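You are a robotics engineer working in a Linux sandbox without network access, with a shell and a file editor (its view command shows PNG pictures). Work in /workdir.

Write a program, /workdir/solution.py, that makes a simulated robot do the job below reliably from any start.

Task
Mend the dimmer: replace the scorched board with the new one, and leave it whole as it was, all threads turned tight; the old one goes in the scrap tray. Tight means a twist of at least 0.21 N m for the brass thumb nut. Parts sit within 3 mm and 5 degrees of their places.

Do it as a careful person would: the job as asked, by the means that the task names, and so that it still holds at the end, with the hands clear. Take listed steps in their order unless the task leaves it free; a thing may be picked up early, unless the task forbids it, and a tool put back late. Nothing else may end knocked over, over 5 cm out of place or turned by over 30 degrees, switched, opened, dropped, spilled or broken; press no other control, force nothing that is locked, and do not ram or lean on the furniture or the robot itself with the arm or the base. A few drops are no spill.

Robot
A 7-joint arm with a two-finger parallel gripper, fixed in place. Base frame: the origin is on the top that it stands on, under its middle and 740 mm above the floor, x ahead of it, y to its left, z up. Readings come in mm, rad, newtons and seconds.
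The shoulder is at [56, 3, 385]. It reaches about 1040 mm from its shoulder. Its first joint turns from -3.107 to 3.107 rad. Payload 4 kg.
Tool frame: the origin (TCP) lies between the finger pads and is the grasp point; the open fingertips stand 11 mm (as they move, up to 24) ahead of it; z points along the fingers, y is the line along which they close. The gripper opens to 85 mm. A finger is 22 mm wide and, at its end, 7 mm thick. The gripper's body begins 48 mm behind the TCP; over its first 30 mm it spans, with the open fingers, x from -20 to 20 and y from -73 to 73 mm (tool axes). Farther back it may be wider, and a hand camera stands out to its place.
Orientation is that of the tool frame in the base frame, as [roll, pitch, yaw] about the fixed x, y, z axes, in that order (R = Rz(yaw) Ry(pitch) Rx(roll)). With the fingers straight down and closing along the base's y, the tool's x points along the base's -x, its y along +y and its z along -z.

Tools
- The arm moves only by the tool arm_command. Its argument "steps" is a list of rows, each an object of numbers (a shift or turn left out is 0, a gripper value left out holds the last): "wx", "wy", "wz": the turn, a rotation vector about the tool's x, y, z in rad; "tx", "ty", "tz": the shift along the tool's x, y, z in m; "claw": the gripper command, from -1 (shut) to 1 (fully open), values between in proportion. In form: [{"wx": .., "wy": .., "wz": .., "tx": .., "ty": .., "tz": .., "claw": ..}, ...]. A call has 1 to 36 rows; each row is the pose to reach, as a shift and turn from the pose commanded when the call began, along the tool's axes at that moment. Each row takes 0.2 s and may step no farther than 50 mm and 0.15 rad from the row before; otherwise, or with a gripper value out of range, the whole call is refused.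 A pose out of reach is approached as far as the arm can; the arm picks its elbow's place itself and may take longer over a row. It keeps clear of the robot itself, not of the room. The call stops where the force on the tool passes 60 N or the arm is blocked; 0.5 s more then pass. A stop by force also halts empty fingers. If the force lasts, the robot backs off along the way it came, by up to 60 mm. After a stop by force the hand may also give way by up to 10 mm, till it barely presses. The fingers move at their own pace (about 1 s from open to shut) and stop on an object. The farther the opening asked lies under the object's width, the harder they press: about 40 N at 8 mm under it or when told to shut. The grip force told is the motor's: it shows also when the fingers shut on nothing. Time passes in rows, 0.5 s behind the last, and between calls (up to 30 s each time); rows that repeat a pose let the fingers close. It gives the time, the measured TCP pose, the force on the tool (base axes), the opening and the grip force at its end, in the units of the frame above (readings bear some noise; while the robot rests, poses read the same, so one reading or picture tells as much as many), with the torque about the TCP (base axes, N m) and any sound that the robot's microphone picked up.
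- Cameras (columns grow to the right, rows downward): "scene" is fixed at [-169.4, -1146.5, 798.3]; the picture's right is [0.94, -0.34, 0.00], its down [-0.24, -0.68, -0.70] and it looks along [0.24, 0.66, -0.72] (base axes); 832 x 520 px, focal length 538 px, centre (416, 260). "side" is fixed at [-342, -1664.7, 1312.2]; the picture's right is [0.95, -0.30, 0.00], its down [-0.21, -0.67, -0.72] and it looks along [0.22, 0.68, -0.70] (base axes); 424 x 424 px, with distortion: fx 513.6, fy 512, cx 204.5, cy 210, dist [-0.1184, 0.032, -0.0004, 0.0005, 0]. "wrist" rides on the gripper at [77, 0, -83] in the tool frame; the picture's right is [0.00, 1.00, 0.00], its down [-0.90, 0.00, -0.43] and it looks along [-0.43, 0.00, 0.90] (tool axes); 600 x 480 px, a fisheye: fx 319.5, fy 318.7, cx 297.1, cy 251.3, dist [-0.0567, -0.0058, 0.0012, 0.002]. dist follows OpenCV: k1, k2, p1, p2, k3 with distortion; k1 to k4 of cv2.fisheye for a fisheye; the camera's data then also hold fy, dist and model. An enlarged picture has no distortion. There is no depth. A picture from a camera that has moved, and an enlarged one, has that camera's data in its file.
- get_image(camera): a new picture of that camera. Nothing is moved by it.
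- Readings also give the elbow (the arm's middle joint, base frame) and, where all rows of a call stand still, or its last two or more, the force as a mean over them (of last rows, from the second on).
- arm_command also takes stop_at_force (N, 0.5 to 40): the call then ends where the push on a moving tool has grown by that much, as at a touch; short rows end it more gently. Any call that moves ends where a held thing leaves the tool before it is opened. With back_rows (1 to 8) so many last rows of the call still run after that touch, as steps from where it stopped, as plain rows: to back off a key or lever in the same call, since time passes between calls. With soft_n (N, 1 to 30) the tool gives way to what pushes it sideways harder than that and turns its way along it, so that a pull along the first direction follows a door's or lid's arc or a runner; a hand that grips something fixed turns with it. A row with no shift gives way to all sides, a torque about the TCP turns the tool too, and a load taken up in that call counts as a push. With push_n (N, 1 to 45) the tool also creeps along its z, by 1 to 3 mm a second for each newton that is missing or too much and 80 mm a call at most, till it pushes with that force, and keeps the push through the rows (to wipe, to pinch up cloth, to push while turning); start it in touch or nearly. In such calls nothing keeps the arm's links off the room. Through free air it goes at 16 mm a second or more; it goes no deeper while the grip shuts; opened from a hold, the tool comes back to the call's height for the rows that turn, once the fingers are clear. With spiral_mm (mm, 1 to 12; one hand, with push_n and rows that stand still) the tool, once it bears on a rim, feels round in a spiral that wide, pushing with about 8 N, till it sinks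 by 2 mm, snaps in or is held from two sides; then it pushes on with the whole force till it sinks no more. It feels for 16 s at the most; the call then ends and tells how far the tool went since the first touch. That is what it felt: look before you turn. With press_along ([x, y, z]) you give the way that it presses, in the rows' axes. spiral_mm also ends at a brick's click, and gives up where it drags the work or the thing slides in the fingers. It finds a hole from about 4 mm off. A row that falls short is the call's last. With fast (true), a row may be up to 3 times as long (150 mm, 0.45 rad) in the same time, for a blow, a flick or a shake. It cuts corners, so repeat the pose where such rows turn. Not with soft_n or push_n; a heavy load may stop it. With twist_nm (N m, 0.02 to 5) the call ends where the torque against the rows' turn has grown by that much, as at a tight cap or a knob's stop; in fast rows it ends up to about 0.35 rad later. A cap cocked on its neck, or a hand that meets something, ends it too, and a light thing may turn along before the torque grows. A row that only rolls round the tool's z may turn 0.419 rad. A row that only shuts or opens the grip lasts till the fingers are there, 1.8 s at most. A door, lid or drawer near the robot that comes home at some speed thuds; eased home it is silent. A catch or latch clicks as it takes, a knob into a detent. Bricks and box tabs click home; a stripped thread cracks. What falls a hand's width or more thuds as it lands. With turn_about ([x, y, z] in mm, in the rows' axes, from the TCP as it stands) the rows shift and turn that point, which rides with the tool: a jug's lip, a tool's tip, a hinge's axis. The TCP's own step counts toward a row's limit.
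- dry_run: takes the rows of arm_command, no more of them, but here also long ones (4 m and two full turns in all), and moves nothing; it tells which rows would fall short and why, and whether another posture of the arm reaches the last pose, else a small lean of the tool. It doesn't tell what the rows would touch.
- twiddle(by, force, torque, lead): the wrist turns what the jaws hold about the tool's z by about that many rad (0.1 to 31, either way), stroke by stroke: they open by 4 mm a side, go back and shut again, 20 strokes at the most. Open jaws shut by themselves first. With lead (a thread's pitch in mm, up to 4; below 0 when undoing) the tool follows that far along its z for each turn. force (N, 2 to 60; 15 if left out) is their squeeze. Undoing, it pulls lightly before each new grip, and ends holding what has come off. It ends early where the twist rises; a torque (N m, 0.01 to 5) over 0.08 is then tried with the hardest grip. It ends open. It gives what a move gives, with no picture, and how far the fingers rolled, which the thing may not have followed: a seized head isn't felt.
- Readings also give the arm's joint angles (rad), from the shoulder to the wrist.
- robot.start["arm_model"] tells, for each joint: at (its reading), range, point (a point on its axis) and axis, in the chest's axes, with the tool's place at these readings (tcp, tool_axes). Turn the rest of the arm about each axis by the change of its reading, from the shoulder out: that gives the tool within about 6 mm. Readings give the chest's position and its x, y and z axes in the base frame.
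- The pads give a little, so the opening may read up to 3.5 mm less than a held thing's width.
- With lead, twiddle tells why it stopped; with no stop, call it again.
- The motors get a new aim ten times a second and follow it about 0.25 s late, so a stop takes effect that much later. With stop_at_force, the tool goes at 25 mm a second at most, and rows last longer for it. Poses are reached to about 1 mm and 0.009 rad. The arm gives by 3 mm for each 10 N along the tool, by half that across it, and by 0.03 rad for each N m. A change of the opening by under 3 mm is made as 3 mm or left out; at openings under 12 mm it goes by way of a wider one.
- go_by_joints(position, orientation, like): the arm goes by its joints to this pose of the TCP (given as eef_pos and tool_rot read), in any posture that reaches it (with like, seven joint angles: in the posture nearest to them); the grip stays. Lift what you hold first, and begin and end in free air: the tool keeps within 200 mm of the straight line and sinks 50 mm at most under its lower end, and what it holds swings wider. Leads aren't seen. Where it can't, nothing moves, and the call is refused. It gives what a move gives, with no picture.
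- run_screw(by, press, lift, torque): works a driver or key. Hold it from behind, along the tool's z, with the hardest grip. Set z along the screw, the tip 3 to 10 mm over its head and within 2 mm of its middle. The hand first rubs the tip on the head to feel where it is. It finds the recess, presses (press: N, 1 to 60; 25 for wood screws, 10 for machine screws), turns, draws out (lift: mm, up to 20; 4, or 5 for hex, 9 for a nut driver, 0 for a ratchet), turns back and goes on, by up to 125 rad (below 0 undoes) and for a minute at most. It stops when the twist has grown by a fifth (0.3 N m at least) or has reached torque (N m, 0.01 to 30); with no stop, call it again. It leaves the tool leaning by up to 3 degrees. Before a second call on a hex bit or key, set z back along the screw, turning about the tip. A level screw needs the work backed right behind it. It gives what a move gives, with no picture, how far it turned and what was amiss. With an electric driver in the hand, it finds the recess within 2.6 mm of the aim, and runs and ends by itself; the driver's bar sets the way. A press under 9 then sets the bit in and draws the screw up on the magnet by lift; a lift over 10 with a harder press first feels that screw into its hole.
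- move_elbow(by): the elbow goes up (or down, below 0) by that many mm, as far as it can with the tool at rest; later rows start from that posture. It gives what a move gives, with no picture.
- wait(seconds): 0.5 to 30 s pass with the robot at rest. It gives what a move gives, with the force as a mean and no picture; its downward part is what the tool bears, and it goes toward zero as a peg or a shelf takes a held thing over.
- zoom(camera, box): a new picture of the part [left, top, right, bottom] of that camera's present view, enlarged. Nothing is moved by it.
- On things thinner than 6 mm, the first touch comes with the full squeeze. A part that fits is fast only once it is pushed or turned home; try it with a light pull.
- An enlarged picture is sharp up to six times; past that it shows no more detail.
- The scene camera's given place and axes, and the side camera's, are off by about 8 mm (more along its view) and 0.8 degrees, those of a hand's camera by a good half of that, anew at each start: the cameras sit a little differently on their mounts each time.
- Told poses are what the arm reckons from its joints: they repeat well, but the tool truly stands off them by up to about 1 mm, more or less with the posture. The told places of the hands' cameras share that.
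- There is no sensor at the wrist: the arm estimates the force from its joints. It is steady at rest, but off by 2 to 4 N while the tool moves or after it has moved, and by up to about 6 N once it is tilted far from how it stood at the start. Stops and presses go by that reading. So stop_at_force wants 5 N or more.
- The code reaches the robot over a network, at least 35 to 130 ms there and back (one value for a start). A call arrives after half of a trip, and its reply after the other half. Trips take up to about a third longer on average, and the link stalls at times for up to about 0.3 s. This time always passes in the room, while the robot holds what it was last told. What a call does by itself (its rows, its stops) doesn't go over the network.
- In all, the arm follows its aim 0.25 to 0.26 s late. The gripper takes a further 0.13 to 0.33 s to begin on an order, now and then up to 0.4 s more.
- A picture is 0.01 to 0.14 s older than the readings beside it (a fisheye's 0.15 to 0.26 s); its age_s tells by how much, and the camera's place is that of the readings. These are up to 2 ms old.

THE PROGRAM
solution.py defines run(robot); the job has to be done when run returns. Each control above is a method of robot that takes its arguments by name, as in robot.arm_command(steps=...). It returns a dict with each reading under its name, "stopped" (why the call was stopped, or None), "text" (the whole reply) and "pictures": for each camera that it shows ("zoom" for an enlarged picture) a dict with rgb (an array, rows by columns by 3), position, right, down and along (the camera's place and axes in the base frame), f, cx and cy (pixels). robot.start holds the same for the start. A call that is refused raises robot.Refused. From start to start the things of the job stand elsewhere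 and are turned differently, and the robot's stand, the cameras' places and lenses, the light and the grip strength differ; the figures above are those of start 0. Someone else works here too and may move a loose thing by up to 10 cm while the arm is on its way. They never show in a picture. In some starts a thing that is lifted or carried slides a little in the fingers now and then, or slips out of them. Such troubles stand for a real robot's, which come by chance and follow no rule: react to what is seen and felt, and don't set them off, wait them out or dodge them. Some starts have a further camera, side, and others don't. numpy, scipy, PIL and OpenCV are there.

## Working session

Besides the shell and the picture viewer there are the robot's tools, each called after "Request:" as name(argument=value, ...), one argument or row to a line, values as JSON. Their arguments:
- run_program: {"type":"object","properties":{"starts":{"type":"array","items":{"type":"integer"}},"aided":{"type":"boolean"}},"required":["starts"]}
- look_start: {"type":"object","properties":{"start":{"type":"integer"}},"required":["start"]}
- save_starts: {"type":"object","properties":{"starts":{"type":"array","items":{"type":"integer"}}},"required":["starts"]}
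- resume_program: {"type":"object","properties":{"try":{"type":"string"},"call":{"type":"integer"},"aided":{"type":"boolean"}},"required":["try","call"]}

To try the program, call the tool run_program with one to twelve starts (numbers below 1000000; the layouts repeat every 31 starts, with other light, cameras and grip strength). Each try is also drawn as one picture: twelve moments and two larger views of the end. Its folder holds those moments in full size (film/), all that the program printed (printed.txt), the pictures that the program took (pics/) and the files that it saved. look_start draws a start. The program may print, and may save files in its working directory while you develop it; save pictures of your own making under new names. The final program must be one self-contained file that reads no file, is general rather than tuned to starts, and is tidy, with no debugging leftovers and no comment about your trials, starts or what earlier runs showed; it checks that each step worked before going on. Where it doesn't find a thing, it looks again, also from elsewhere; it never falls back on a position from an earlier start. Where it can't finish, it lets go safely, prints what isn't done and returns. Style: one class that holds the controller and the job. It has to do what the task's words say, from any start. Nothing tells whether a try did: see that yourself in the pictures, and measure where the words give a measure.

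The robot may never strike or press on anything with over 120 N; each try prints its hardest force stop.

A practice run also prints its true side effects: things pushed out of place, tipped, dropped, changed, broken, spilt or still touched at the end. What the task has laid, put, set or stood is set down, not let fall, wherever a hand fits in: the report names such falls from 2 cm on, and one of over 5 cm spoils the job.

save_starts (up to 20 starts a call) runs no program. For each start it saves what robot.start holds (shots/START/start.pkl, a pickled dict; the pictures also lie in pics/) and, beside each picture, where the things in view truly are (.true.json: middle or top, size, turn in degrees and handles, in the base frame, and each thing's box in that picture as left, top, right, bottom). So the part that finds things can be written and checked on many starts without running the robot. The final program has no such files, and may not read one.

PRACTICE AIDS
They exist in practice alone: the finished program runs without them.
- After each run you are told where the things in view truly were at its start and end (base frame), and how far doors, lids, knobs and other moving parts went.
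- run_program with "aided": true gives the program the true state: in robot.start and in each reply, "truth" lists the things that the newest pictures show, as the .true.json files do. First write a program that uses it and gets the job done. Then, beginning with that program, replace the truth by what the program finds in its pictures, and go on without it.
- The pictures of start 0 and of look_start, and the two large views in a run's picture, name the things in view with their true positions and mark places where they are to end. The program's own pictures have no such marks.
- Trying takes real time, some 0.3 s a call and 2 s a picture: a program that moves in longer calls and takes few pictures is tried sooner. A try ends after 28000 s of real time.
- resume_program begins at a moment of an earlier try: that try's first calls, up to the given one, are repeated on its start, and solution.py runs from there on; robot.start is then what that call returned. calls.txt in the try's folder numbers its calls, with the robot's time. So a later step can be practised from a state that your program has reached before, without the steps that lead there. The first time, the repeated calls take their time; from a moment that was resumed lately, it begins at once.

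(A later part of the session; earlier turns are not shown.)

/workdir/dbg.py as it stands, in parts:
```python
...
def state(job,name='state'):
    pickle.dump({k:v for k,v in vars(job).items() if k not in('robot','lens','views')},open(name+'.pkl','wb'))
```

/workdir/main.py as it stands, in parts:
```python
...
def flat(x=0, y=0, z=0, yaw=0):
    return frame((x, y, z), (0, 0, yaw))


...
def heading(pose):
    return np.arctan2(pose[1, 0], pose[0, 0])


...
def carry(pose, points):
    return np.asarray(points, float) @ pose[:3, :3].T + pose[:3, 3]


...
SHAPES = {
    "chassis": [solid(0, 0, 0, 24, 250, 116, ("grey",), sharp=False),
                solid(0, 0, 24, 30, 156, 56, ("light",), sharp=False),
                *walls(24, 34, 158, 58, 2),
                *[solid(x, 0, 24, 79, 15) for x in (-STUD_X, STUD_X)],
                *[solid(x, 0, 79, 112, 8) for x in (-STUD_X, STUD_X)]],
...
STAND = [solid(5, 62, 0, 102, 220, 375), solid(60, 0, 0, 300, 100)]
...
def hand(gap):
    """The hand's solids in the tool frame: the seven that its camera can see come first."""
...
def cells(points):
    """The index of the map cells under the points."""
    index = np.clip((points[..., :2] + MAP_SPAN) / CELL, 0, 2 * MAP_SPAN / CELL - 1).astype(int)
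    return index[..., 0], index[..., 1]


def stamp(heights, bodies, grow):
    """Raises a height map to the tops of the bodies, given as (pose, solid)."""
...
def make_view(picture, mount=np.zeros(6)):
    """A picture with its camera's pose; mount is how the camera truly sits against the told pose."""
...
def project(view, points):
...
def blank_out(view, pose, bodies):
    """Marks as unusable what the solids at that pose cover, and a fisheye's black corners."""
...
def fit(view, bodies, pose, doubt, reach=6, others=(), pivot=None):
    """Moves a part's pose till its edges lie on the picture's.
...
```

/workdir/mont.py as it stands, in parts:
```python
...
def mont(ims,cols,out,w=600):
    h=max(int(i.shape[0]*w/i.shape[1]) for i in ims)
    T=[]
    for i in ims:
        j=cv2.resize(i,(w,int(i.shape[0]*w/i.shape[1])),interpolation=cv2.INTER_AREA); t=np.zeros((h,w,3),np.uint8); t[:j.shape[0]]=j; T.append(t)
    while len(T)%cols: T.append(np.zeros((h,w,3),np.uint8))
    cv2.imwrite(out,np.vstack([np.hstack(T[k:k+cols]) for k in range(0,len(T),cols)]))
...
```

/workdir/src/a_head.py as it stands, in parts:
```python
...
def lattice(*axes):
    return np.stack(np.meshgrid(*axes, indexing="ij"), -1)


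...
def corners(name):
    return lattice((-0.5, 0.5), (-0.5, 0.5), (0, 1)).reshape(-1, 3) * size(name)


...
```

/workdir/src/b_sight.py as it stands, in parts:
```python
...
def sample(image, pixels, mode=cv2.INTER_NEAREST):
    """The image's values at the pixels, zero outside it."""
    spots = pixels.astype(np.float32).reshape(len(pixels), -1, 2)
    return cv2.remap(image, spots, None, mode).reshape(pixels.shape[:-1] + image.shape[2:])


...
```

```bash
cd /workdir; cat src/c_arm.py
```

```text
class DimmerRepair:
    """Drives the arm through the repair. A step that goes wrong raises RuntimeError."""

    def __init__(self, robot):
        start = robot.start
        self.robot = robot
        self.shoulder = np.r_[start["arm_model"]["point"][0][:2], 0] + start["chest position"]
        self.offsets = [np.zeros(3)]
        self.note(start)
        self.lens = make_view(start["pictures"]["wrist"])
        self.offsets = [self.lens.told[:3, 3] - carry(self.tool, CAMERA)]
        self.note(start)
        self.camera = inv(self.tool) @ self.lens.told
        self.mount = np.zeros(6)
        self.aim, self.opening, self.resting = self.tool, 85, True
        self.at = {"chassis": flat(), **SEATS}
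        self.mounted = set(SEATS) - {"new board"}
        self.held = self.hold = self.grasp = None
        self.ground = np.zeros((2 * MAP_SPAN // CELL,) * 2, np.float32)
        self.mat = self.bench = self.ground > 0
        self.seats = dict(SEATS)
        self.mapped = False

    # ------------------------------------------------------------------------------- the arm

    def note(self, reply):
        """Keeps a reply's readings, with the tool's place as the wrist camera's data reckon it."""
        place = reply["eef_pos"] + np.mean(self.offsets, axis=0)
        self.tool = frame(place, Rotation.from_euler("xyz", reply["tool_rot"]).as_rotvec())
        self.gap, self.last_joint = reply["finger_gap"], reply["joint angles"][6]
        self.resting = False
        return reply

    def send(self, changes, openings, **options):
        """One call of the arm, to poses given as changes from the present aim."""
        reply = self.note(self.robot.arm_command(steps=self.rows(changes, openings), **options))
        self.aim, self.opening = nudged(self.aim, changes[-1]), openings[-1]
        miss = change_between(self.aim, self.tool)
        if reply["stopped"] or norm(miss[:3]) > 2 or norm(miss[3:]) > 0.02:
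            self.aim = self.tool
        return reply["stopped"] or ("out of reach" if norm(miss[:3]) > 8 else None)

    @staticmethod
    def rows(changes, openings):
        keys = ("tx", "ty", "tz", "wx", "wy", "wz", "claw")
        return [dict(zip(keys, np.r_[change[:3] / 1000, change[3:], opening / 42.5 - 1].tolist()))
                for change, opening in zip(changes, openings)]

    def follow(self, poses, **options):
        """Takes the tool through the poses; returns why it stopped short, or None."""
        for first in range(0, len(poses), 20):
            changes = [change_between(self.aim, pose) for pose in poses[first:first + 20]]
            if norm(changes[0][:3]) > 49 or norm(changes[0][3:]) > 0.149:
                changes.insert(0, changes[0] / 2)
            stopped = self.send(changes, [self.opening] * len(changes), **options)
            if stopped:
                return stopped
        return None

    @staticmethod
    def line(start, goal, step=45):
        change = change_between(start, goal)
        count = int(max(norm(change[:3]) / step, norm(change[3:]) / 0.13)) + 1
        return [nudged(start, change * (index + 1) / count) for index in range(count)]

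    def move(self, goal):
        return self.follow(self.line(self.aim, goal))

    def creep(self, goal, force, step=2.5):
        """Goes straight and slowly, and stops where the push has grown by that force."""
        return self.follow(self.line(self.aim, goal, step), stop_at_force=force)

    def settle(self, goal):
        """Brings the tool exactly to a pose nearby, in free air."""
        for _ in range(4):
            self.move(goal)
            miss = change_between(self.aim, self.tool)
            if norm(miss[:2]) + 90 * abs(miss[5]) < 0.6 and norm(miss[3:5]) < 0.008:
                return
            self.aim = nudged(self.aim, miss / 2)

    def jaws(self, opening):
        self.send([np.zeros(6)], [opening])

    def polar(self, pose):
        """A tool pose as bearing, radius, height, two tilts and roll, all seen from the shoulder."""
        x, y = pose[:2, 3] - self.shoulder[:2]
        bearing = np.arctan2(y, x)
        turn = Rotation.from_matrix((flat(yaw=-bearing) @ pose @ downward(0))[:3, :3])
        return np.r_[bearing, np.hypot(x, y), pose[2, 3], turn.as_euler("XYZ")]

    def from_polar(self, bearing, radius, height, *angles):
        turn = Rotation.from_euler("XYZ", angles).as_rotvec()
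        return flat(*self.shoulder[:2], 0, bearing) @ frame((radius, 0, height), turn) @ downward(0)

    def crossing(self, goal, height):
        """A level way from above the aim to above the goal: straight, but wide of the stand, and
        rolling the way that keeps the last joint within its range."""
        start, end = self.polar(self.aim), self.polar(goal)
        start[5] = self.last_joint + wrap(start[5] - self.last_joint)
        start[2] = end[2] = height
        sweep = (end[0] - start[0]) / np.pi
        count = 50
        for _ in range(2):
            shares = np.linspace(0, 1, count + 1)
            way = start + shares[:, None] * (end - start)
            chord = np.sinc(sweep) / (shares * np.sinc(shares * sweep) / end[1]
                                      + (1 - shares) * np.sinc((1 - shares) * sweep) / start[1])
            way[:, 1] = np.maximum(chord, min(start[1], end[1], 330))
            poses = [self.from_polar(*place) for place in way]
            steps = np.array([change_between(*pair) for pair in zip(poses, poses[1:])])
            pace = max(norm(steps[:, :3], axis=1).max() / 42, norm(steps[:, 3:], axis=1).max() / 0.13)
            count = int(pace * count) + 1
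        return poses

    def route(self, goal):
        """The way to a goal: up, across just high enough to clear everything, and down."""
        poses = self.crossing(goal, max(self.aim[2, 3], goal[2, 3]))
        heights, points = widened(self.heights(), 14), self.load_points(self.opening)
        lift = np.clip(12 - min(self.headroom(pose, points, heights) for pose in poses), 0, 300)
        poses = [raised(pose, lift) for pose in poses]
        return self.line(self.aim, poses[0]) + poses[1:] + self.line(poses[-1], goal)

    def travel(self, goal):
        for _ in range(3):
            stopped = self.follow(self.route(goal))
            self.check_grip()
            if not stopped:
                return
        raise RuntimeError(f"the arm was stopped on its way ({stopped})")

    def check_grip(self):
        if self.held and abs(self.gap - self.grasp.width) > 5:
            name = self.held
            self.at[name] = self.tool @ self.hold
            self.at[name] = flat(*self.at[name][:2, 3], 0, heading(self.at[name]))
            self.held = None
            raise RuntimeError(f"the {name} is not between the fingers")

    # ------------------------------------------------------------------------ room and reach

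    def bodies(self, names):
        return [(self.at[name], body) for name in names for body in SHAPES[name]]

    def standing(self, *apart_from):
        """The names of the parts that stand on the bench or on the chassis."""
        return [name for name in self.at if name != self.held and name not in apart_from]

    def heights(self, *apart_from):
        """A map of how high things stand on the bench."""
        bodies = self.bodies(self.standing(*apart_from)) if self.mapped else []
        return stamp(self.ground.copy(), bodies + [(flat(), body) for body in STAND], 2)

    def load_points(self, opening, with_part=True):
        """Points on the hand, with a margin, and on what it holds, in the tool frame."""
        solids = hand(opening or self.gap)
        points = [skin(solids[:2]), skin(solids[2:], 4)]
        if self.held and with_part:
            points.append(carry(self.hold, skin(SHAPES[self.held])))
        return np.vstack(points)

    @staticmethod
    def headroom(pose, points, heights):
        placed = carry(pose, points)
        return (placed[:, 2] - heights[cells(placed)]).min()

    def in_reach(self, pose, rise=0):
        """Whether the tool can stand at that pose and go up from it, with its joints at ease."""
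        wrist = carry(pose, WRIST) - self.shoulder
        out = norm(wrist[:2])
        if np.hypot(out, max(wrist[2], 0)) < 254 or np.hypot(out, abs(wrist[2]) + 0) > 724:
            return False
        return np.hypot(out, wrist[2] + rise) < 728 and abs(self.polar(pose)[5]) < 2.8

    def workable(self, pose, points, heights, rise=130):
        return self.in_reach(pose, rise) and self.headroom(pose, points, heights) > 1

    # --------------------------------------------------------------------------------- looking

    def eye(self, tool):
        """The wrist camera's view, without a picture, were the tool at that pose."""
        return SimpleNamespace(**{**vars(self.lens), "pose": nudged(tool @ self.camera, self.mount)})

    def picture(self, points=None):
        """A wrist picture with the arm at rest, enlarged round the points where that helps."""
        if not self.resting:
            self.note(self.robot.wait(seconds=0.5))
            self.resting = True
        limits = np.array(self.lens.usable.shape[::-1])
        low, high = np.zeros(2), limits
        if points is not None:
            pixels = project(self.eye(self.tool), points)
            middle = np.clip((pixels.min(0) + pixels.max(0)) / 2, 50, limits - 50)
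            half = np.maximum(np.ptp(pixels, axis=0) / 2 + 18, 50)
            low, high = np.maximum(middle - half, 0), np.minimum(middle + half, limits)
        if (high - low).max() < 380:
            box = np.r_[low, high].astype(int).tolist()
            shot = self.robot.zoom(camera="wrist", box=box)["pictures"]["zoom"]
        else:
            shot = self.robot.get_image(camera="wrist")["pictures"]["wrist"]
        view = make_view(shot, self.mount)
        view.tool = view.told @ inv(self.camera)
        view.tool[:3, 3] = view.told[:3, 3] - view.tool[:3, :3] @ CAMERA
        if len(self.offsets) < 12:
            self.offsets.append(view.tool[:3, 3] - self.tool[:3, 3] + np.mean(self.offsets, axis=0))
        blank_out(view, view.tool, hand(self.gap)[:7])
        return view

    def viewpoint(self, name, ranges, yaws, sidesteps=(0,)):
        """A free tool pose from which the camera looks at the part, as plain a one as there is."""
        pose = self.at[name]
        target = carry(pose, (0, 0, size(name)[2] * (0.3 if name == "chassis" else 1)))
        heights, points = widened(self.heights(), 10), self.load_points(self.opening)
        for length, lean, yaw, side in product(ranges, (0, 0.2, -0.2, 0.45, -0.4), yaws, sidesteps):
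            tool = downward(yaw, lean)
            camera = tool @ self.camera
            tool[:3, 3] = target - carry(camera, (side, -0.05 * length, length))
            if self.workable(raised(tool, -10), points, heights, 20):
                return tool
        raise RuntimeError(f"there is no room to look at the {name}")

    def facing(self, name, turn=0):
        """Tool yaws to look at a part with: along it first, and the easiest on the wrist first."""
        bearing = self.polar(self.at[name])[0]
        along = 0 if name in NUTS else wrap(2 * (heading(self.at[name]) + turn - bearing)) / 2
        return bearing + along + turn * (name in NUTS) + np.array([0, -np.pi / 2, np.pi / 2, np.pi])
```

```bash
cd /workdir; cat src/d_survey.py; cat src/z_end.py; cat dbg.py; cat solution.py; cat dev.py
```

```text
    # ------------------------------------------------------------------------------ the survey

    def seen_as_mat(self, views, points):
        masks = [cv2.erode(colour_mask(view, "mat"), np.ones((3, 3), np.uint8)) for view in views]
        return np.any([sample(mask, project(view, points)) for mask, view in zip(masks, views)], axis=0)

    def map_mat(self, views):
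        """Maps where the mat shows and, from its outline, the bench top."""
        axis = np.arange(-MAP_SPAN + 3, MAP_SPAN, 3 * CELL)
        mat = self.seen_as_mat(views, lattice(axis, axis, [0])[:, :, 0]).astype(np.uint8)
        mat = cv2.morphologyEx(mat, cv2.MORPH_OPEN, np.ones((3, 3), np.uint8))
        _, labels, stats, _ = cv2.connectedComponentsWithStats(mat)
        areas = np.r_[0, stats[1:, cv2.CC_STAT_AREA]]
        large = (areas > 0.1 * areas.max())[labels]
        if not large.any():
            raise RuntimeError("the bench is not in sight")
        bench = cv2.fillConvexPoly(np.zeros_like(mat), cv2.convexHull(cv2.findNonZero(large * mat)), 1)
        self.mat, self.bench = (np.kron(image, np.ones((3, 3))) > 0 for image in (mat & bench, bench))

    def map_heights(self, views):
        """Maps what else stands on the bench: space is empty where the mat shows through it."""
        self.map_mat(views)
        known = self.bodies(self.standing()) + [(flat(), body) for body in STAND]
        known = stamp(np.zeros_like(self.ground), known, 22) > 0
        unknown = inland((inland(self.bench) > 12) & ~self.mat & ~known) > 7
        near = (inland(~unknown) < 90) & ~known
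        rows, columns = np.nonzero(near[1::3, 1::3])
        levels = np.arange(0, 300, 15)
        columns_up = np.zeros((len(rows), len(levels), 3))
        columns_up[..., :2] = (np.c_[rows, columns][:, None] * 3 + 1.5) * CELL - MAP_SPAN
        columns_up[..., 2] = levels
        tops = [(~self.seen_as_mat(views, part) * (levels + 15)).max(1)
                for part in np.array_split(columns_up, len(rows) // 20000 + 1) if len(part)]
        coarse = np.zeros(near[1::3, 1::3].shape, np.float32)
        coarse[rows, columns] = np.concatenate(tops + [[]])
        coarse = cv2.medianBlur(coarse, 3)
        self.ground = widened(np.kron(coarse, np.ones((3, 3), np.float32)), 4)
        self.mat = (self.mat | known) & self.bench
        self.mapped = True

    def overview(self):
        """Takes pictures from high up, spread over all of the bench that is within reach."""
        scene = make_view(self.robot.get_image(camera="scene")["pictures"]["scene"])
        axis = np.arange(-MAP_SPAN, MAP_SPAN, 20)
        places = lattice(axis, axis).reshape(-1, 2)
        radii = norm(places - self.shoulder[:2], axis=1)
        views, apart = [], 2000 - norm(places - self.tool[:2, 3], axis=1)
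        self.jaws(0 if self.held else 85)
        while len(views) < 8:
            self.map_mat([scene] + views)
            open_to = (inland(self.bench)[cells(places)] > 110) & (radii > 290) & (radii < 760)
            choice = np.argmax(apart * open_to)
            if apart[choice] < 210 or not open_to[choice]:
                break
            bearing = self.polar(flat(*places[choice]))[0]
            lean = np.interp(radii[choice], (330, 600), (0, 0.45))
            self.travel(flat(*places[choice], 460) @ downward(bearing, lean) @ flat(*-CAMERA))
            views.append(self.picture())
            spread = norm(places - places[choice], axis=1)
            apart = np.minimum(apart, spread) if len(views) > 1 else spread
        return views

    def assembly(self, name):
        """The parts that are looked for together with that one."""
        together = name == "chassis" or name in self.mounted
        return ["chassis", *sorted(self.mounted)] if together else [name]

    def spot(self, name, views, span):
        """Looks for a part, by its colours, within span of where it was last known."""
        names = self.assembly(name)
        last = self.at[names[0]]
        yaws = np.radians(np.arange(-90, 90, 3) if names[0] not in BOARDS else np.arange(0, 360, 4))
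        twins = [self.at[other] for pair in (NUTS, BOARDS) for other in pair
                 if names[0] in pair and other != name and other in self.standing()]
        bodies = [(inv(last) @ pose, body) for pose, body in self.bodies(names)]
        pose, score = search(views, bodies, last, span, heading(last) + yaws * (len(yaws) > 1), twins)
        if score < 0.33:
            return False
        if distance(pose, last) > 5 or abs(wrap(heading(pose) - heading(last))) > 0.08:
            for part in names:
                self.at[part] = pose @ inv(last) @ self.at[part]
        return True

    def survey(self):
        """Finds the dimmer, the new board and the tray, and maps the bench round them."""
        for _ in range(3):
            views = self.overview()
            middle = flat(*(np.argwhere(self.bench).mean(0) * CELL - MAP_SPAN))
            self.at = {"chassis": middle, "tray": middle, "new board": middle,
                       **{name: middle @ SEATS[name] for name in self.mounted}}
            if all(self.spot(name, views, 650) for name in ("chassis", "tray", "new board")):
                self.map_heights(views)
                return views
        raise RuntimeError("the dimmer, the new board and the tray were not all found")

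    def calibrate(self):
        """Works out how the wrist camera truly sits, from several looks at the closed dimmer."""
        self.locate("cover")
        bodies = [(inv(self.at["cover"]) @ pose, body) for pose, body in self.bodies(NUTS)]
        model = SHAPES["cover"][:2] + [solid(*pose[:2, 3], *pose[2, 3] + np.array([body.bottom, body.top]),
                                             body.length) for pose, body in bodies if body.sharp]
        bearing, views = self.polar(self.at["cover"])[0], []
        for turn, length, side in ((0, 340, 0), (-1, 230, 60), (-2.1, 210, 0), (-0.6, 260, -90),
                                   (0.5, 175, 0), (1.2, 250, 80), (2.1, 210, 0)):
            yaws = bearing + turn * np.array([1, 0.7, 0.4])
            self.travel(self.viewpoint("cover", (length, length + 50, 400), yaws, (side, 0)))
            views.append(self.picture(carry(self.at["cover"], corners("cover"))))
        for reach, doubt in ((12, (8, 8, 6, 0.02, 0.02, 0.03)), (2, (1, 1, 1, 0.005, 0.005, 0.005))):
            cover = self.at["cover"]
            fits = [(view, fit(view, model, cover, doubt, reach)) for view in views]
            fits = [(view, result) for view, result in fits if result.quality > 0.55]
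            if len(fits) < 5:
                raise RuntimeError("the dimmer did not show clearly enough to calibrate on")

            def misses(values):
                pose, parts = cover @ flat(*values[6:8], 0, values[8]), []
                for view in views:
                    view.pose = nudged(view.told, values[:6])
                for view, seen in fits:
                    error = project(view, carry(pose, seen.edges[:, :3])) - seen.pixels
                    parts.append((error * seen.normals).sum(1)[seen.found])
                return np.concatenate(parts)

            best = least_squares(misses, np.r_[self.mount, 0, 0, 0], loss="soft_l1", f_scale=0.3,
                                 x_scale=[1, 1, 1, 0.003, 0.003, 0.003, 1, 1, 0.003])
            error = np.median(np.abs(misses(best.x)))
            if error > 0.4:
                raise RuntimeError("the looks at the dimmer do not agree")
            self.mount = best.x[:6]
            self.update("cover", cover @ flat(*best.x[6:8], 0, best.x[8]), together=True)

    def update(self, name, pose, together=False):
        """Notes a part's new pose; if a part of the dimmer has gone far, so has the rest."""
        names = self.assembly(name)
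        shift = pose @ inv(self.at[name])
        if together or name == "chassis" or distance(pose, self.at[name]) > 4:
            for part in names:
                self.at[part] = shift @ self.at[part]
        self.at[name] = pose

    def sight(self, name, doubt=LEVEL, reach=6):
        """Fits a part to a new picture, taken from where the arm stands."""
        view = self.picture(carry(self.at[name], corners(name)))
        others = self.bodies(self.standing(name))
        if self.held:
            others += [(view.tool @ self.hold, body) for body in SHAPES[self.held]]
        return fit(view, SHAPES[name], self.at[name], doubt, reach, others)

    def measure(self, name, reach=6):
        result = self.sight(name, reach=reach)
        if result.quality > 0.5:
            self.update(name, result.pose)
        return result.quality > 0.5

    def locate(self, name):
        """Goes and finds out exactly where a part is now."""
        near = 190 if name in NUTS else 270
        for extra, turn in ((0, 0), (0, 0), (60, 1.2), (0, 0), (60, -1.2), (0, 0)):
            if turn < 0 and not self.spot(name, self.overview(), 650):
                continue
            ranges = near + extra + np.array([0, 60, 130])
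            self.travel(self.viewpoint(name, ranges, self.facing(name, turn)))
            expected = self.at[name]
            if self.spot(name, [self.picture()], 140) and distance(self.at[name], expected) < 40:
                if self.measure(name, 6 if self.mount.any() else 9):
                    return
        raise RuntimeError(f"the {name} was not found")


def run(robot):
    DimmerRepair(robot).run()
"""development wrapper: logs every call and saves pictures with their context"""
import time,pickle,traceback,sys,os,builtins
import numpy as np, cv2
import main as M
np.set_printoptions(suppress=True,linewidth=220,precision=2)
T0=time.time(); LOG=None; JOB=None; N=[0]; TRUTH={}
def log(*a): print('[%4.0f]'%(time.time()-T0),*a,file=LOG,flush=True)
def xyy(T): return np.r_[T[:3,3],np.degrees(M.heading(T))]
def tilt(T): return np.degrees(np.arccos(min(1,abs(T[2,2]))))
class Spy:
    def __init__(s,r): s.r=r; s.start=r.start; s.Refused=r.Refused; s.n=0; s.truth=r.start.get('truth'); s.t=0
    def __getattr__(s,k):
        f=getattr(s.r,k)
        def g(**kw):
            s.n+=1
            try: r=f(**kw)
            except s.Refused as e: log('REFUSED',k,e); raise
            if r.get('truth'): s.truth=r['truth']
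            s.t=r.get('time',s.t)
            if k in('get_image','zoom'): s.pic=list(r['pictures'].values())[0]; s.pic_truth=r.get('truth')
            elif k=='dry_run': log('  #%d dry'%s.n,r['text'][:200].replace('\n',' | '))
            elif k!='wait':
                ex=[x[:150] for x in r['text'].split('\n') if not x.startswith(("joints allow",'time','eef_pos','tool_rot','force:','torque:','finger_gap','grip_force','joint angles','elbow','chest','mean force'))]
                log('  #%d %s'%(s.n,k[:7]),len(kw.get('steps',[])),{a:b for a,b in kw.items() if a!='steps'} or '','t',r['time'],r['eef_pos'],'F',r['force'],'gap',r['finger_gap'],r['grip_force'],'q',np.array(r['joint angles']),ex or '')
            return r
        return g
def traced(cls,names):
    for n in names:
        if not hasattr(cls,n): continue
        def mk(n,f):
            def g(self,*a,**k):
                log(n,*[xyy(x) if isinstance(x,np.ndarray) and x.shape==(4,4) else x for x in a if isinstance(x,(str,int,float,np.ndarray))])
                try: return f(self,*a,**k)
                except RuntimeError as e: log('!!',n,'raised',e); raise
            return g
        setattr(cls,n,mk(n,getattr(cls,n)))
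def install(robot):
    global LOG,JOB
    LOG=open('log.txt','w'); spy=Spy(robot); C=M.DimmerRepair
    traced(C,'survey calibrate locate transfer pick set_down undo do_up shift_dimmer park let_go put_on take_off carry_to'.split())
    pic=C.picture
    def picture(self,points=None):
        v=pic(self,points); N[0]+=1; v.id=N[0]
        p=dict(spy.pic); p['rgb']=cv2.imencode('.jpg',p['rgb'],[cv2.IMWRITE_JPEG_QUALITY,97,cv2.IMWRITE_JPEG_SAMPLING_FACTOR,cv2.IMWRITE_JPEG_SAMPLING_FACTOR_444])[1]
        pickle.dump(dict(pic=p,tool=v.tool,gap=self.gap,mount=self.mount,at=dict(self.at),held=self.held,hold=self.hold,mounted=set(self.mounted),truth=spy.pic_truth,call=spy.n),open('p%03d.pkl'%v.id,'wb'))
        return v
    C.picture=picture
    fit,search=M.fit,M.search
    def fit2(view,bodies,pose,doubt,reach=6,others=(),pivot=None):
        t=time.time(); r=fit(view,bodies,pose,doubt,reach,others,pivot)
        name=next((k for k,b in M.SHAPES.items() if b is bodies),'?'); name={'first nut':'nut','old board':'board'}.get(name,name)
        c=M.change_between(pose,r.pose)
        log(' fit p%03d'%view.id,name,'HELD' if pivot is not None else '','q %.2f n %d'%(r.quality,len(getattr(r,'edges',[]))),xyy(r.pose),'change',np.r_[c[:3],np.degrees(c[3:])])
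        with open('fits.pkl','ab') as f: pickle.dump(dict(id=view.id,name=name,pose=r.pose,prior=pose,doubt=doubt,reach=reach,others=list(others),pivot=pivot,q=r.quality,bodies=bodies),f)
        return r
    def search2(views,bodies,near,span,*a,**k):
        t=time.time(); p,s=search(views,bodies,near,span,*a,**k); log(' search',[getattr(v,'id',0) for v in views],len(bodies),span,'score %.2f'%s,xyy(p),'was',xyy(near),'%.1fs'%(time.time()-t)); return p,s
    M.fit,M.search=fit2,search2
    send=C.send
    def send2(self,changes,openings,**o):
        aim=M.nudged(self.aim,changes[-1]); r=send(self,changes,openings,**o); c=M.change_between(aim,self.tool)
        print('          miss',np.r_[aim[:3,:3]@c[:3],1000*aim[:3,:3]@c[3:]].round(1),file=LOG); return r
    C.send=send2
    return spy
def state(job,name='state'):
    pickle.dump({k:v for k,v in vars(job).items() if k not in('robot','lens','views')},open(name+'.pkl','wb'))
import sys; sys.path.insert(0,'/workdir')
import dbg, main as M, numpy as np, pickle
def run(robot):
    spy=dbg.install(robot); j=M.DimmerRepair(spy)
    views=j.survey(); dbg.log({k:dbg.xyy(v) for k,v in j.at.items()})
    j.calibrate(); dbg.log('mount',j.mount[:3],j.mount[3:]*1000,np.array(j.offsets))
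    for n in ('new board','tray','first nut'):
        j.locate(n)
    g=j.at['first nut']@M.flat(z=60)@M.downward(j.polar(j.at['first nut'])[0]-M.heading(j.at['first nut']))
    if j.in_reach(g):
        j.travel(g); j.settle(g); j.creep(M.raised(g,-15),6); j.move(g); j.settle(M.raised(g,-5)); j.creep(M.raised(g,-15),6)
    dbg.state(j)
import pickle,glob,json,os
from main import *
np.set_printoptions(suppress=True,linewidth=200,precision=2)
def load(f,m=np.zeros(6)):
    d=pickle.load(open(f if f.endswith('.pkl') else 'runs/'+f+'.pkl','rb'))
    v=make_view(d['pic'],np.array(m)); v.d=d; v.rgb=d['pic']['rgb']
    T=np.eye(4); T[:3,:3]=d['R']; T[:3,3]=d['p']; v.tool=T
    if norm(v.told[:3,3]-d['p'])<150:
        T[:3,3]=v.told[:3,3]-d['R']@CAMERA
        blank_out(v,T,hand(d.get('gap') or 85)[:7])
    return v
def truth(v,n):
    return [flat(*t.get('centre',t.get('top'))[:2],t.get('foot_top_z',[0])[0],np.radians(t['yaw'])) for t in v.d['truth'] or [] if t['name']==n]
def draw(v,f=None,scale=1.5,rgb=None):
    im=np.ascontiguousarray((v.rgb if rgb is None else rgb)[:,:,::-1]).copy(); 
    cs,_=cv2.findContours(v.usable,cv2.RETR_LIST,cv2.CHAIN_APPROX_SIMPLE); cv2.drawContours(im,cs,-1,(255,255,0),1)
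    im=cv2.resize(im,None,fx=scale,fy=scale,interpolation=cv2.INTER_CUBIC)
    for g in ([] if f is None else f if isinstance(f,list) else [f]):
      if hasattr(g,'edges'):
        for u,ok in zip(project(v,carry(g.pose,g.edges[:,:3])),g.found):
            cv2.circle(im,tuple(int(x) for x in ((u+.5)*scale-.5)*16),20,(255,0,255) if ok else (0,0,255),-1,cv2.LINE_AA,4)
      cv2.putText(im,'%.2f'%g.quality,(10,30),0,1,(0,255,255),2)
    return im
def xyy(T): return np.r_[T[:3,3],np.degrees(heading(T))]
from mont import mont
```

View /workdir/start0/pics/000_scene.png

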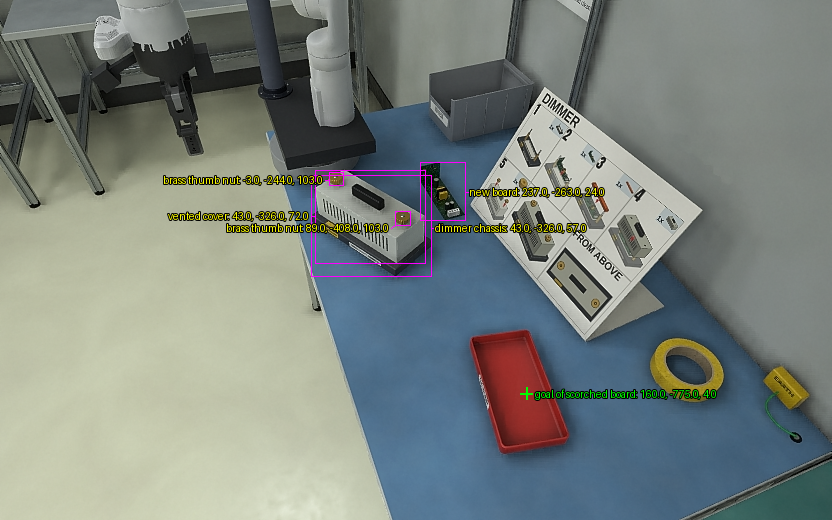

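```bash
cd /workdir; ls runs runs/015_start7 shots/0 shots/0/pics; cat shots/0/pics/*scene.true.json | head -c 3000; cat mont.py; cat runs/015_start7/log.txt | cut -c1-230 | head -80
```

```text
runs:
003_start19
004_start4
005_start4
006_start4
007_start4
008_start23
009_start23
010_start4
011_start15
011_start25
011_start9
012_start15
012_start4
013_start15
013_start4
013_start9
014_start15
014_start4
014_start9
015_start22
015_start7

runs/015_start7:
calls.txt
film
film.png
fits.pkl
log.txt
p001.pkl
p002.pkl
p003.pkl
p004.pkl
p005.pkl
p006.pkl
p007.pkl
p008.pkl
p009.pkl
p010.pkl
p011.pkl
p012.pkl
p013.pkl
p014.pkl
p015.pkl
p016.pkl
p017.pkl
p018.pkl
p019.pkl
p020.pkl
p021.pkl
p022.pkl
p023.pkl
pics
printed.txt
solution.py
state.pkl

shots/0:
pics
start.pkl

shots/0/pics:
000_scene.json
000_scene.png
000_scene.true.json
000_side.json
000_side.png
000_side.true.json
000_wrist.json
000_wrist.png
000_wrist.true.json
{"time_s": 0.0, "things": [{"name": "dimmer chassis", "centre": [43.0, -326.0, 57.0], "size": [250.0, 116.0, 113.0], "yaw": -61.0, "tilt": 0, "foot_top_z": [0.0, 113.0], "box": [311, 175, 431, 276]}, {"name": "new board", "centre": [237.0, -263.0, 24.0], "size": [150.0, 50.0, 49.0], "yaw": -89.0, "tilt": 0, "foot_top_z": [0.0, 49.0], "box": [420, 162, 465, 220]}, {"name": "vented cover", "centre": [43.0, -326.0, 72.0], "size": [230.0, 86.0, 95.0], "yaw": -61.0, "tilt": 0, "foot_top_z": [24.0, 119.0], "box": [315, 170, 425, 263]}, {"name": "brass thumb nut", "centre": [-3.0, -244.0, 103.0], "size": [30.0, 30.0, 16.0], "yaw": -61.0, "tilt": 0, "foot_top_z": [95.0, 111.0], "box": [329, 172, 343, 185]}, {"name": "brass thumb nut", "centre": [89.0, -408.0, 103.0], "size": [30.0, 30.0, 16.0], "yaw": -61.0, "tilt": 0, "foot_top_z": [95.0, 111.0], "box": [395, 211,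 410, 225]}, {"name": "scrap", "top": [160.0, -775.0, 4.0], "size": [204.0, 104.0], "yaw": -101.0}]}import sys,pickle,cv2,numpy as np
def load(f):
    if f.endswith('.png'): return cv2.imread(f)
    return np.ascontiguousarray(pickle.load(open(f,'rb'))['pic']['rgb'][:,:,::-1])
def mont(ims,cols,out,w=600):
    h=max(int(i.shape[0]*w/i.shape[1]) for i in ims)
    T=[]
    for i in ims:
        j=cv2.resize(i,(w,int(i.shape[0]*w/i.shape[1])),interpolation=cv2.INTER_AREA); t=np.zeros((h,w,3),np.uint8); t[:j.shape[0]]=j; T.append(t)
    while len(T)%cols: T.append(np.zeros((h,w,3),np.uint8))
    cv2.imwrite(out,np.vstack([np.hstack(T[k:k+cols]) for k in range(0,len(T),cols)]))
if __name__=='__main__':
    d=sys.argv[1]; cols=int(sys.argv[2]); w=int(sys.argv[3])
    mont([load(d+'/'+n+('' if n.endswith('.png') else '.pkl')) for n in sys.argv[4:]],cols,'/workdir/v/a.png',w)
[   0] survey
[   2]   #2 arm_com 1  t 1.2 [34.0, -458.5, 361.0] F [-0.1, -0.1, -0.2] gap 85.2 0.1 q [-1.58  0.39  0.07  1.51 -0.03  1.24 -1.49] 
          miss [ 0. -0.  0.  0.  0.  0.]
[   3]   #3 arm_com 14  t 5.1 [41.8, -401.9, 362.9] F [-0.7, -1.3, 0.3] gap 85.2 0.1 q [-1.74  0.13 -0.14  1.89  0.03  0.9  -0.02] 
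          miss [-0.4  0.  -0.2  1.3  1.5 -1.1]
[   7]   #6 arm_com 20  t 11.2 [-141.8, -100.8, 378.2] F [1.0, -1.8, -0.2] gap 85.2 0.1 q [-2.28 -0.23  0.31  2.14  0.08  1.17 -0.13] 
          miss [ 0.   0.4  0.5  3.7  0.6 -6.6]
[   7]   #7 arm_com 7  t 13.2 [-164.1, -28.8, 378.2] F [0.3, -0.6, 1.3] gap 85.2 0.0 q [-2.44 -0.2   0.47  2.11  0.09  1.21 -0.14] 
          miss [-0.1  0.6  0.5  2.1 -3.8 -1.6]
[  11]   #10 arm_com 20  t 19.4 [-176.5, -126.0, 377.7] F [1.0, 1.1, 1.1] gap 85.2 0.0 q [-2.26 -0.2   0.33  2.13  0.08  1.04 -0.11] 
          miss [ 0.3 -0.2 -0.  -1.2 -1.  -3.4]
[  12]   #11 arm_com 20  t 24.1 [-200.2, -306.4, 377.9] F [0.0, -1.3, -0.6] gap 85.2 0.1 q [-2.04  0.04  0.25  1.98 -0.02  0.8   0.02] 
          miss [ 0.6  0.   0.2  2.6 -1.7 -1.6]
[  14]   #12 arm_com 15  t 27.8 [-246.4, -648.9, 352.1] F [0.4, -1.6, 0.3] gap 85.2 0.0 q [-1.98  0.72  0.08  1.08 -0.07  0.9   0.05] 
          miss [-0.2  0.3 -0.3  3.3  0.   1. ]
[  17]   #15 arm_com 15  t 32.9 [-245.1, -321.5, 360.1] F [-0.1, -0.5, 0.4] gap 85.2 0.1 q [-2.15  0.18  0.22  1.86 -0.07  0.83  0.07] 
          miss [-0.2  0.5  0.2 -2.4  3.   0.6]
[  20]   #18 arm_com 20  t 39.0 [26.1, -570.0, 359.7] F [-0.1, -1.5, -0.3] gap 85.2 0.2 q [-1.7   0.4  -0.1   1.6   0.07  0.74 -0.06] 
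          miss [ 0.5  0.2 -0.1  0.1  1.5 -2.4]
[  21]   #19 arm_com 7  t 41.2 [174.6, -706.4, 352.3] F [-1.0, -1.5, 0.2] gap 85.2 0.2 q [-1.47  0.72 -0.12  1.09  0.1   0.89 -0.06] 
          miss [ 0.4  0.2 -0.1  2.2 -1.1 -1.3]
[  24]   #22 arm_com 20  t 47.6 [155.1, -323.5, 378.3] F [-0.9, -1.5, -0.2] gap 85.2 0.0 q [-1.48 -0.04 -0.18  2.02 -0.01  0.94  0.01] 
          miss [ 0.   0.6  0.7 -4.9  2.2 -1.2]
[  26]   #23 arm_com 19  t 52.0 [149.6, -208.7, 378.3] F [0.3, -1.4, -0.5] gap 85.2 0.1 q [-1.64 -0.16 -0.39  2.08 -0.07  1.21  0.11] 
          miss [ 0.3  0.2  0.7  3.8  1.2 -2.2]
[  29]   #26 arm_com 9  t 55.9 [-43.6, -191.3, 378.2] F [-0.5, 0.2, 0.0] gap 85.2 0.0 q [-2.07 -0.18 -0.    2.11  0.    1.21  0.  ] 
          miss [ 0.2  0.6  0.6  5.2  1.3 -1.1]
[  32]   #29 arm_com 20  t 62.1 [-41.3, -314.8, 377.8] F [-0.6, -0.3, -0.1] gap 85.2 0.0 q [-1.94 -0.07 -0.06  2.05 -0.    0.93  0.01] 
          miss [0.5 0.4 0.2 3.  2.7 3.2]
[  34]   #30 arm_com 19  t 66.7 [-35.8, -686.2, 352.6] F [0.1, -0.9, -0.5] gap 85.2 0.1 q [-1.77  0.66 -0.11  1.19  0.1   0.84 -0.06] 
          miss [-0.   0.3  0.3  0.2  1.4 -0.9]
[  42]  search [1, 2, 3, 4, 5, 6, 7, 8] 31 650 score 0.34 [ 131.64 -656.6     0.     75.  ] was [ -36.36 -425.6     0.      0.  ] 6.7s
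[  43]  search [1, 2, 3, 4, 5, 6, 7, 8] 5 650 score 0.62 [  95.64 -251.6     0.    -84.  ] was [ -36.36 -425.6     0.      0.  ] 0.8s
[  46]  search [1, 2, 3, 4, 5, 6, 7, 8] 8 650 score 0.67 [ -39.36 -677.6     0.    124.  ] was [ -36.36 -425.6     0.      0.  ] 2.7s
[  46] {'chassis': array([ 131.64, -656.6 ,    0.  ,   75.  ]), 'tray': array([  95.64, -251.6 ,    0.  ,  -84.  ]), 'new board': array([ -39.36, -677.6 ,    0.  ,  124.  ]), 'bar': array([ 131.64, -656.6 ,   79.  ,   75.  ]), 'se
[  46] calibrate
[  46] locate cover
[  51]   #33 arm_com 7  t 83.6 [124.0, -682.0, 286.8] F [-1.2, -0.7, 0.6] gap 85.2 0.0 q [-1.63  1.17 -0.91  0.44  0.82  1.69 -0.56] 
          miss [-0.3  0.3  0.6 -2.1 -0.  -5.4]
[  53]  search [9] 31 140 score 0.62 [ 134.64 -656.6     0.     75.  ] was [ 131.64 -656.6     0.     75.  ] 0.5s
[  55]  fit p010 cover  q 0.60 n 151 [ 134.79 -655.02   24.     75.1 ] change [ 2.34 -2.64 -0.    0.   -0.    0.1 ]
[  56]   #37 arm_com 7  t 87.9 [124.1, -680.4, 347.8] F [-0.5, 0.5, -0.3] gap 85.2 0.1 q [-1.48  1.2  -0.85  0.03  0.84  1.92 -0.38] ['out of reach, approached as far as the arm can: row 2 (row 2: joint 4 at its end (1 is at the s
          miss [ -11.1  -19.1   -9.1  198.5  -16.9 -379.5]
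[  56]   #38 arm_com 6  t 90.0 [135.0, -660.9, 357.4] F [-0.9, -0.4, 0.1] gap 85.2 0.1 q [-1.79  0.93 -1.    0.88  0.81  1.43 -0.36] 
          miss [-0.2  0.4  0.5 -1.2  1.4  6.8]
[  59]   #41 arm_com 12  t 94.3 [125.0, -662.5, 249.8] F [-0.5, 0.0, 0.2] gap 85.2 0.1 q [-1.69  1.11 -0.81  0.72  0.71  1.5  -1.25] 
          miss [-0.5 -0.5  0.6 -2.9  4.1  5.1]
[  62]   #44 arm_com 11  t 99.2 [130.9, -654.1, 231.5] F [-0.8, -0.1, -0.4] gap 85.2 0.0 q [-1.67  1.07 -0.65  0.8   0.57  1.4  -2.33] 
          miss [-0.1 -0.9  0.8 -2.4 -4.4  6.9]
[  65]   #47 arm_com 15  t 105.2 [43.7, -633.7, 277.4] F [-0.9, -0.8, -0.7] gap 85.2 0.1 q [-1.89  1.04 -0.92  0.86  0.75  1.5  -0.81] 
          miss [-0.5 -0.8  0.4  1.5 -1.5  3.1]
[  68]   #50 arm_com 12  t 109.5 [129.1, -647.6, 198.7] F [1.0, -1.1, 0.2] gap 85.2 0.3 q [-1.78  1.2  -1.04  0.88  0.95  1.44  0.1 ] 
          miss [ 0.2 -0.8  0.4  2.   0.7  8.1]
[  71]   #53 arm_com 9  t 113.6 [172.9, -582.6, 268.1] F [0.4, -0.2, -0.1] gap 85.2 0.0 q [-1.82  1.07 -1.2   1.11  0.96  1.5   0.58] 
          miss [-0.6 -0.3  0.5 -3.5  0.9 -0.9]
[  73]   #56 arm_com 9  t 117.5 [137.4, -652.6, 231.1] F [-0.1, -0.3, -0.4] gap 85.2 0.0 q [-1.77  1.24 -1.26  0.79  1.12  1.6   1.67] 
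          miss [-0.  -0.1  0.4  1.7 -1.2  1.1]
[  81]  fit p011 ?  q 0.65 n 304 [ 131.84 -654.48   20.46   74.75] change [-0.24  2.99 -3.54  2.51  0.07 -0.36]
[  82]  fit p012 ?  q 0.69 n 353 [ 134.14 -655.88   20.29   74.78] change [-1.    0.41 -3.71  0.42  0.2  -0.32]
[  82]  fit p013 ?  q 0.68 n 361 [ 133.04 -657.42   19.98   74.74] change [-2.77  1.07 -4.02  0.49  0.18 -0.37]
[  82]  fit p014 ?  q 0.71 n 363 [ 134.91 -655.53   20.15   74.83] change [-0.47 -0.24 -3.85  0.28  0.04 -0.27]
[  82]  fit p015 ?  q 0.66 n 340 [ 134.67 -652.63   23.59   74.76] change [ 2.28  0.74 -0.41  1.42  0.37 -0.35]
[  87]  fit p016 ?  q 0.65 n 362 [ 132.53 -653.43   20.31   74.77] change [ 0.95  2.59 -3.69  0.13  0.   -0.33]
[  88]  fit p017 ?  q 0.66 n 350 [ 131.66 -654.63   20.88   74.77] change [-0.43  3.12 -3.12  0.15 -0.33 -0.33]
[  88]  fit p011 ?  q 0.64 n 302 [ 132.87 -655.58   24.01   74.86] change [-0.3   0.27  0.01  0.1   0.14  0.  ]
[  88]  fit p012 ?  q 0.69 n 353 [ 132.64 -655.13   23.83   74.86] change [ 0.07  0.6  -0.17  0.31  0.13  0.01]
[  89]  fit p013 ?  q 0.69 n 361 [ 132.97 -655.69   23.53   74.83] change [-0.38  0.14 -0.47  0.39  0.19 -0.03]
[  89]  fit p014 ?  q 0.72 n 363 [ 133.3  -655.32   23.81   74.9 ] change [ 0.06 -0.08 -0.19  0.19 -0.03  0.05]
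[  89]  fit p015 ?  q 0.70 n 345 [ 133.44 -655.37   24.46   74.83] change [ 0.05 -0.23  0.46  0.1   0.21 -0.03]
[  90]  fit p016 ?  q 0.66 n 362 [ 132.94 -655.11   23.84   74.84] change [ 0.17  0.32 -0.16  0.22 -0.09 -0.02]
[  90]  fit p017 ?  q 0.66 n 350 [ 133.18 -655.45   24.37   74.86] change [-0.09  0.    0.37  0.23 -0.23  0.  ]
[  90] mount [ 1.62  0.37 -3.62] [-1.57 -0.12 -1.12] [[ 0.3  -0.7  -0.3 ]
 [ 0.39 -0.2  -0.18]
 [ 0.52 -0.57 -0.2 ]
 [ 0.37 -0.31 -0.21]
 [ 0.73 -0.3   0.22]
 [-0.14  0.37 -0.23]
 [ 0.21 -0.22  0.19]
 [ 0.55 -0.64 -0.02]
 [ 0.45 -0.04 -0.18]
```

```bash
cd /workdir; cat > dv.py <<'EOF'
"""dev helpers for the new run format"""
import pickle,glob,json,os,sys
from main import *
from mont import mont
np.set_printoptions(suppress=True,linewidth=200,precision=2)
def xyy(T): return np.r_[T[:3,3],np.degrees(heading(T))]
def load(run,n,mount=None):
    d=pickle.load(open('runs/%s/p%03d.pkl'%(run,n),'rb'))
    p=dict(d['pic']); p['rgb']=cv2.imdecode(p['rgb'],1)
    v=make_view(p,d['mount'] if mount is None else mount); v.d=d; v.rgb=p['rgb']; v.tool=d['tool']; v.id=n
    blank_out(v,v.tool,hand(d['gap'])[:7]); return v
def fits(run):
    out=[]
    with open('runs/%s/fits.pkl'%run,'rb') as f:
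        while True:
            try: out.append(pickle.load(f))
            except EOFError: return out
def draw(v,f=None,w=600,txt=''):
    im=np.ascontiguousarray(v.rgb[:,:,::-1]).copy(); scale=w/im.shape[1]
    cs,_=cv2.findContours(v.usable,cv2.RETR_LIST,cv2.CHAIN_APPROX_SIMPLE); cv2.drawContours(im,cs,-1,(255,255,0),1)
    im=cv2.resize(im,None,fx=scale,fy=scale,interpolation=cv2.INTER_CUBIC if scale>1 else cv2.INTER_AREA)
    for g in ([] if f is None else f if isinstance(f,list) else [f]):
      if hasattr(g,'edges'):
        for u,ok in zip(project(v,carry(g.pose,g.edges[:,:3])),g.found):
            cv2.circle(im,tuple(int(x) for x in ((u+.5)*scale-.5)*16),18,(255,0,255) if ok else (0,0,255),-1,cv2.LINE_AA,4)
      txt+=' %.2f'%g.quality
    cv2.putText(im,'%s'%v.id+txt,(6,22),0,.7,(0,255,255),2)
    return im
def refit(run,f):
    v=load(run,f['id']); b=f['bodies'] if f['name']=='?' else SHAPES[{'nut':'first nut','board':'old board'}.get(f['name'],f['name'])]
    return v,fit(v,b,f['prior'],f['doubt'],f['reach'],f['others'],f['pivot'])
def showfits(run,ids,cols=3,w=600):
    ims=[]; F=fits(run)
    for i in ids:
        fs=[f for f in F if f['id']==i]
        if fs: rs=[refit(run,f) for f in fs]; ims.append(draw(rs[0][0],[r[1] for r in rs],w))
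        else: ims.append(draw(load(run,i),None,w))
    mont(ims,cols,'v/a.png',w)
def topmap(S,extra=()):
    g=S['ground']; im=np.zeros(g.shape+(3,),np.uint8); im[S['bench']]=(70,70,70); im[S['mat']]=(140,90,50)
    h=stamp(g.copy(),[(S['at'][n],b) for n in S['at'] for b in SHAPES[n]]+[(flat(),b) for b in STAND],0)
    im[h>0]=cv2.applyColorMap(np.clip(h*.85,0,255).astype(np.uint8),cv2.COLORMAP_TURBO)[h>0]
    for p in extra: cv2.circle(im,tuple(int(c) for c in cells(np.array(p[:3],float))[::-1]),4,(255,255,255),-1)
    return im
if __name__=='__main__':
    showfits(sys.argv[1],[int(x) for x in sys.argv[4:]],int(sys.argv[2]),int(sys.argv[3]))
EOF
python - <<'EOF'
from dv import *
S=pickle.load(open('runs/015_start7/state.pkl','rb'))
im=topmap(S)[150:850,50:650]
sc=cv2.imread('shots/7/pics/000_scene.png')
mont([im,sc],2,'v/a.png',800)
EOF
```

```text
(no output)
```

View /workdir/v/a.png

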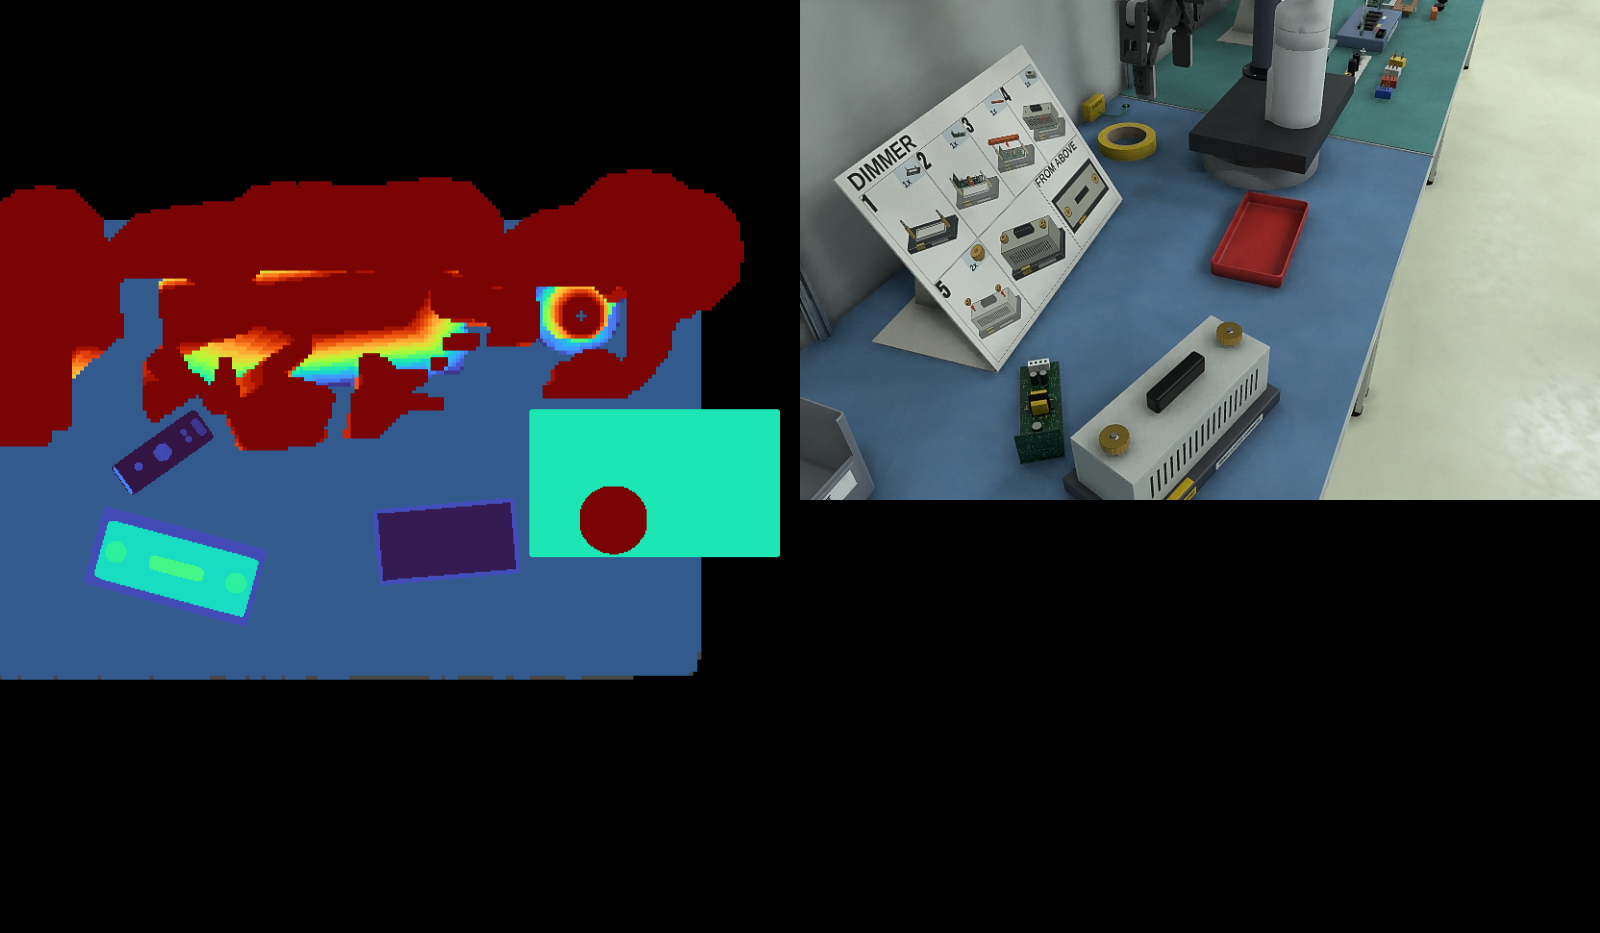

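```bash
cd /workdir; cat > lay.py <<'EOF'
from dv import *
def layout(s):
    T={}
    for cam in('scene','side','wrist'):
        f='shots/%d/pics/000_%s.true.json'%(s,cam)
        if os.path.exists(f):
            for t in json.load(open(f))['things']:
                c=t.get('centre',t.get('top')); n={'dimmer chassis':'chassis','scrap':'tray','new board':'new board'}.get(t['name'])
                if n: T[n]=flat(c[0],c[1],0,np.radians(t['yaw']))
    return T
if __name__=='__main__':
  ims=[]
  for s in range(31):
    st=pickle.load(open('shots/%d/start.pkl'%s,'rb')); v=make_view(st['pictures']['scene'])
    ax=np.arange(-1000,1000,5.); g=lattice(ax,ax,[0])[:,:,0]
    im=np.ascontiguousarray(sample(st['pictures']['scene']['rgb'],project(v,g))[:,:,::-1])
    for n,P in layout(s).items():
        q=carry(P,corners(n))[[0,2,6,4]]; cv2.polylines(im,[((q[:,1::-1]+1000)/5).astype(np.int32)],True,(0,255,255),1)
    for r in(380,600): cv2.circle(im,(200,212),r//5,(255,255,255),1)
    e=st['eef_pos']; cv2.circle(im,(int(e[1]+1000)//5,int(e[0]+1000)//5),4,(0,0,255),-1)
    cv2.putText(im,str(s),(5,25),0,.8,(0,255,0),2); ims.append(im)
  mont(ims,8,'v/a.png',250)
EOF
python lay.py
```

```text
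(no output)
```

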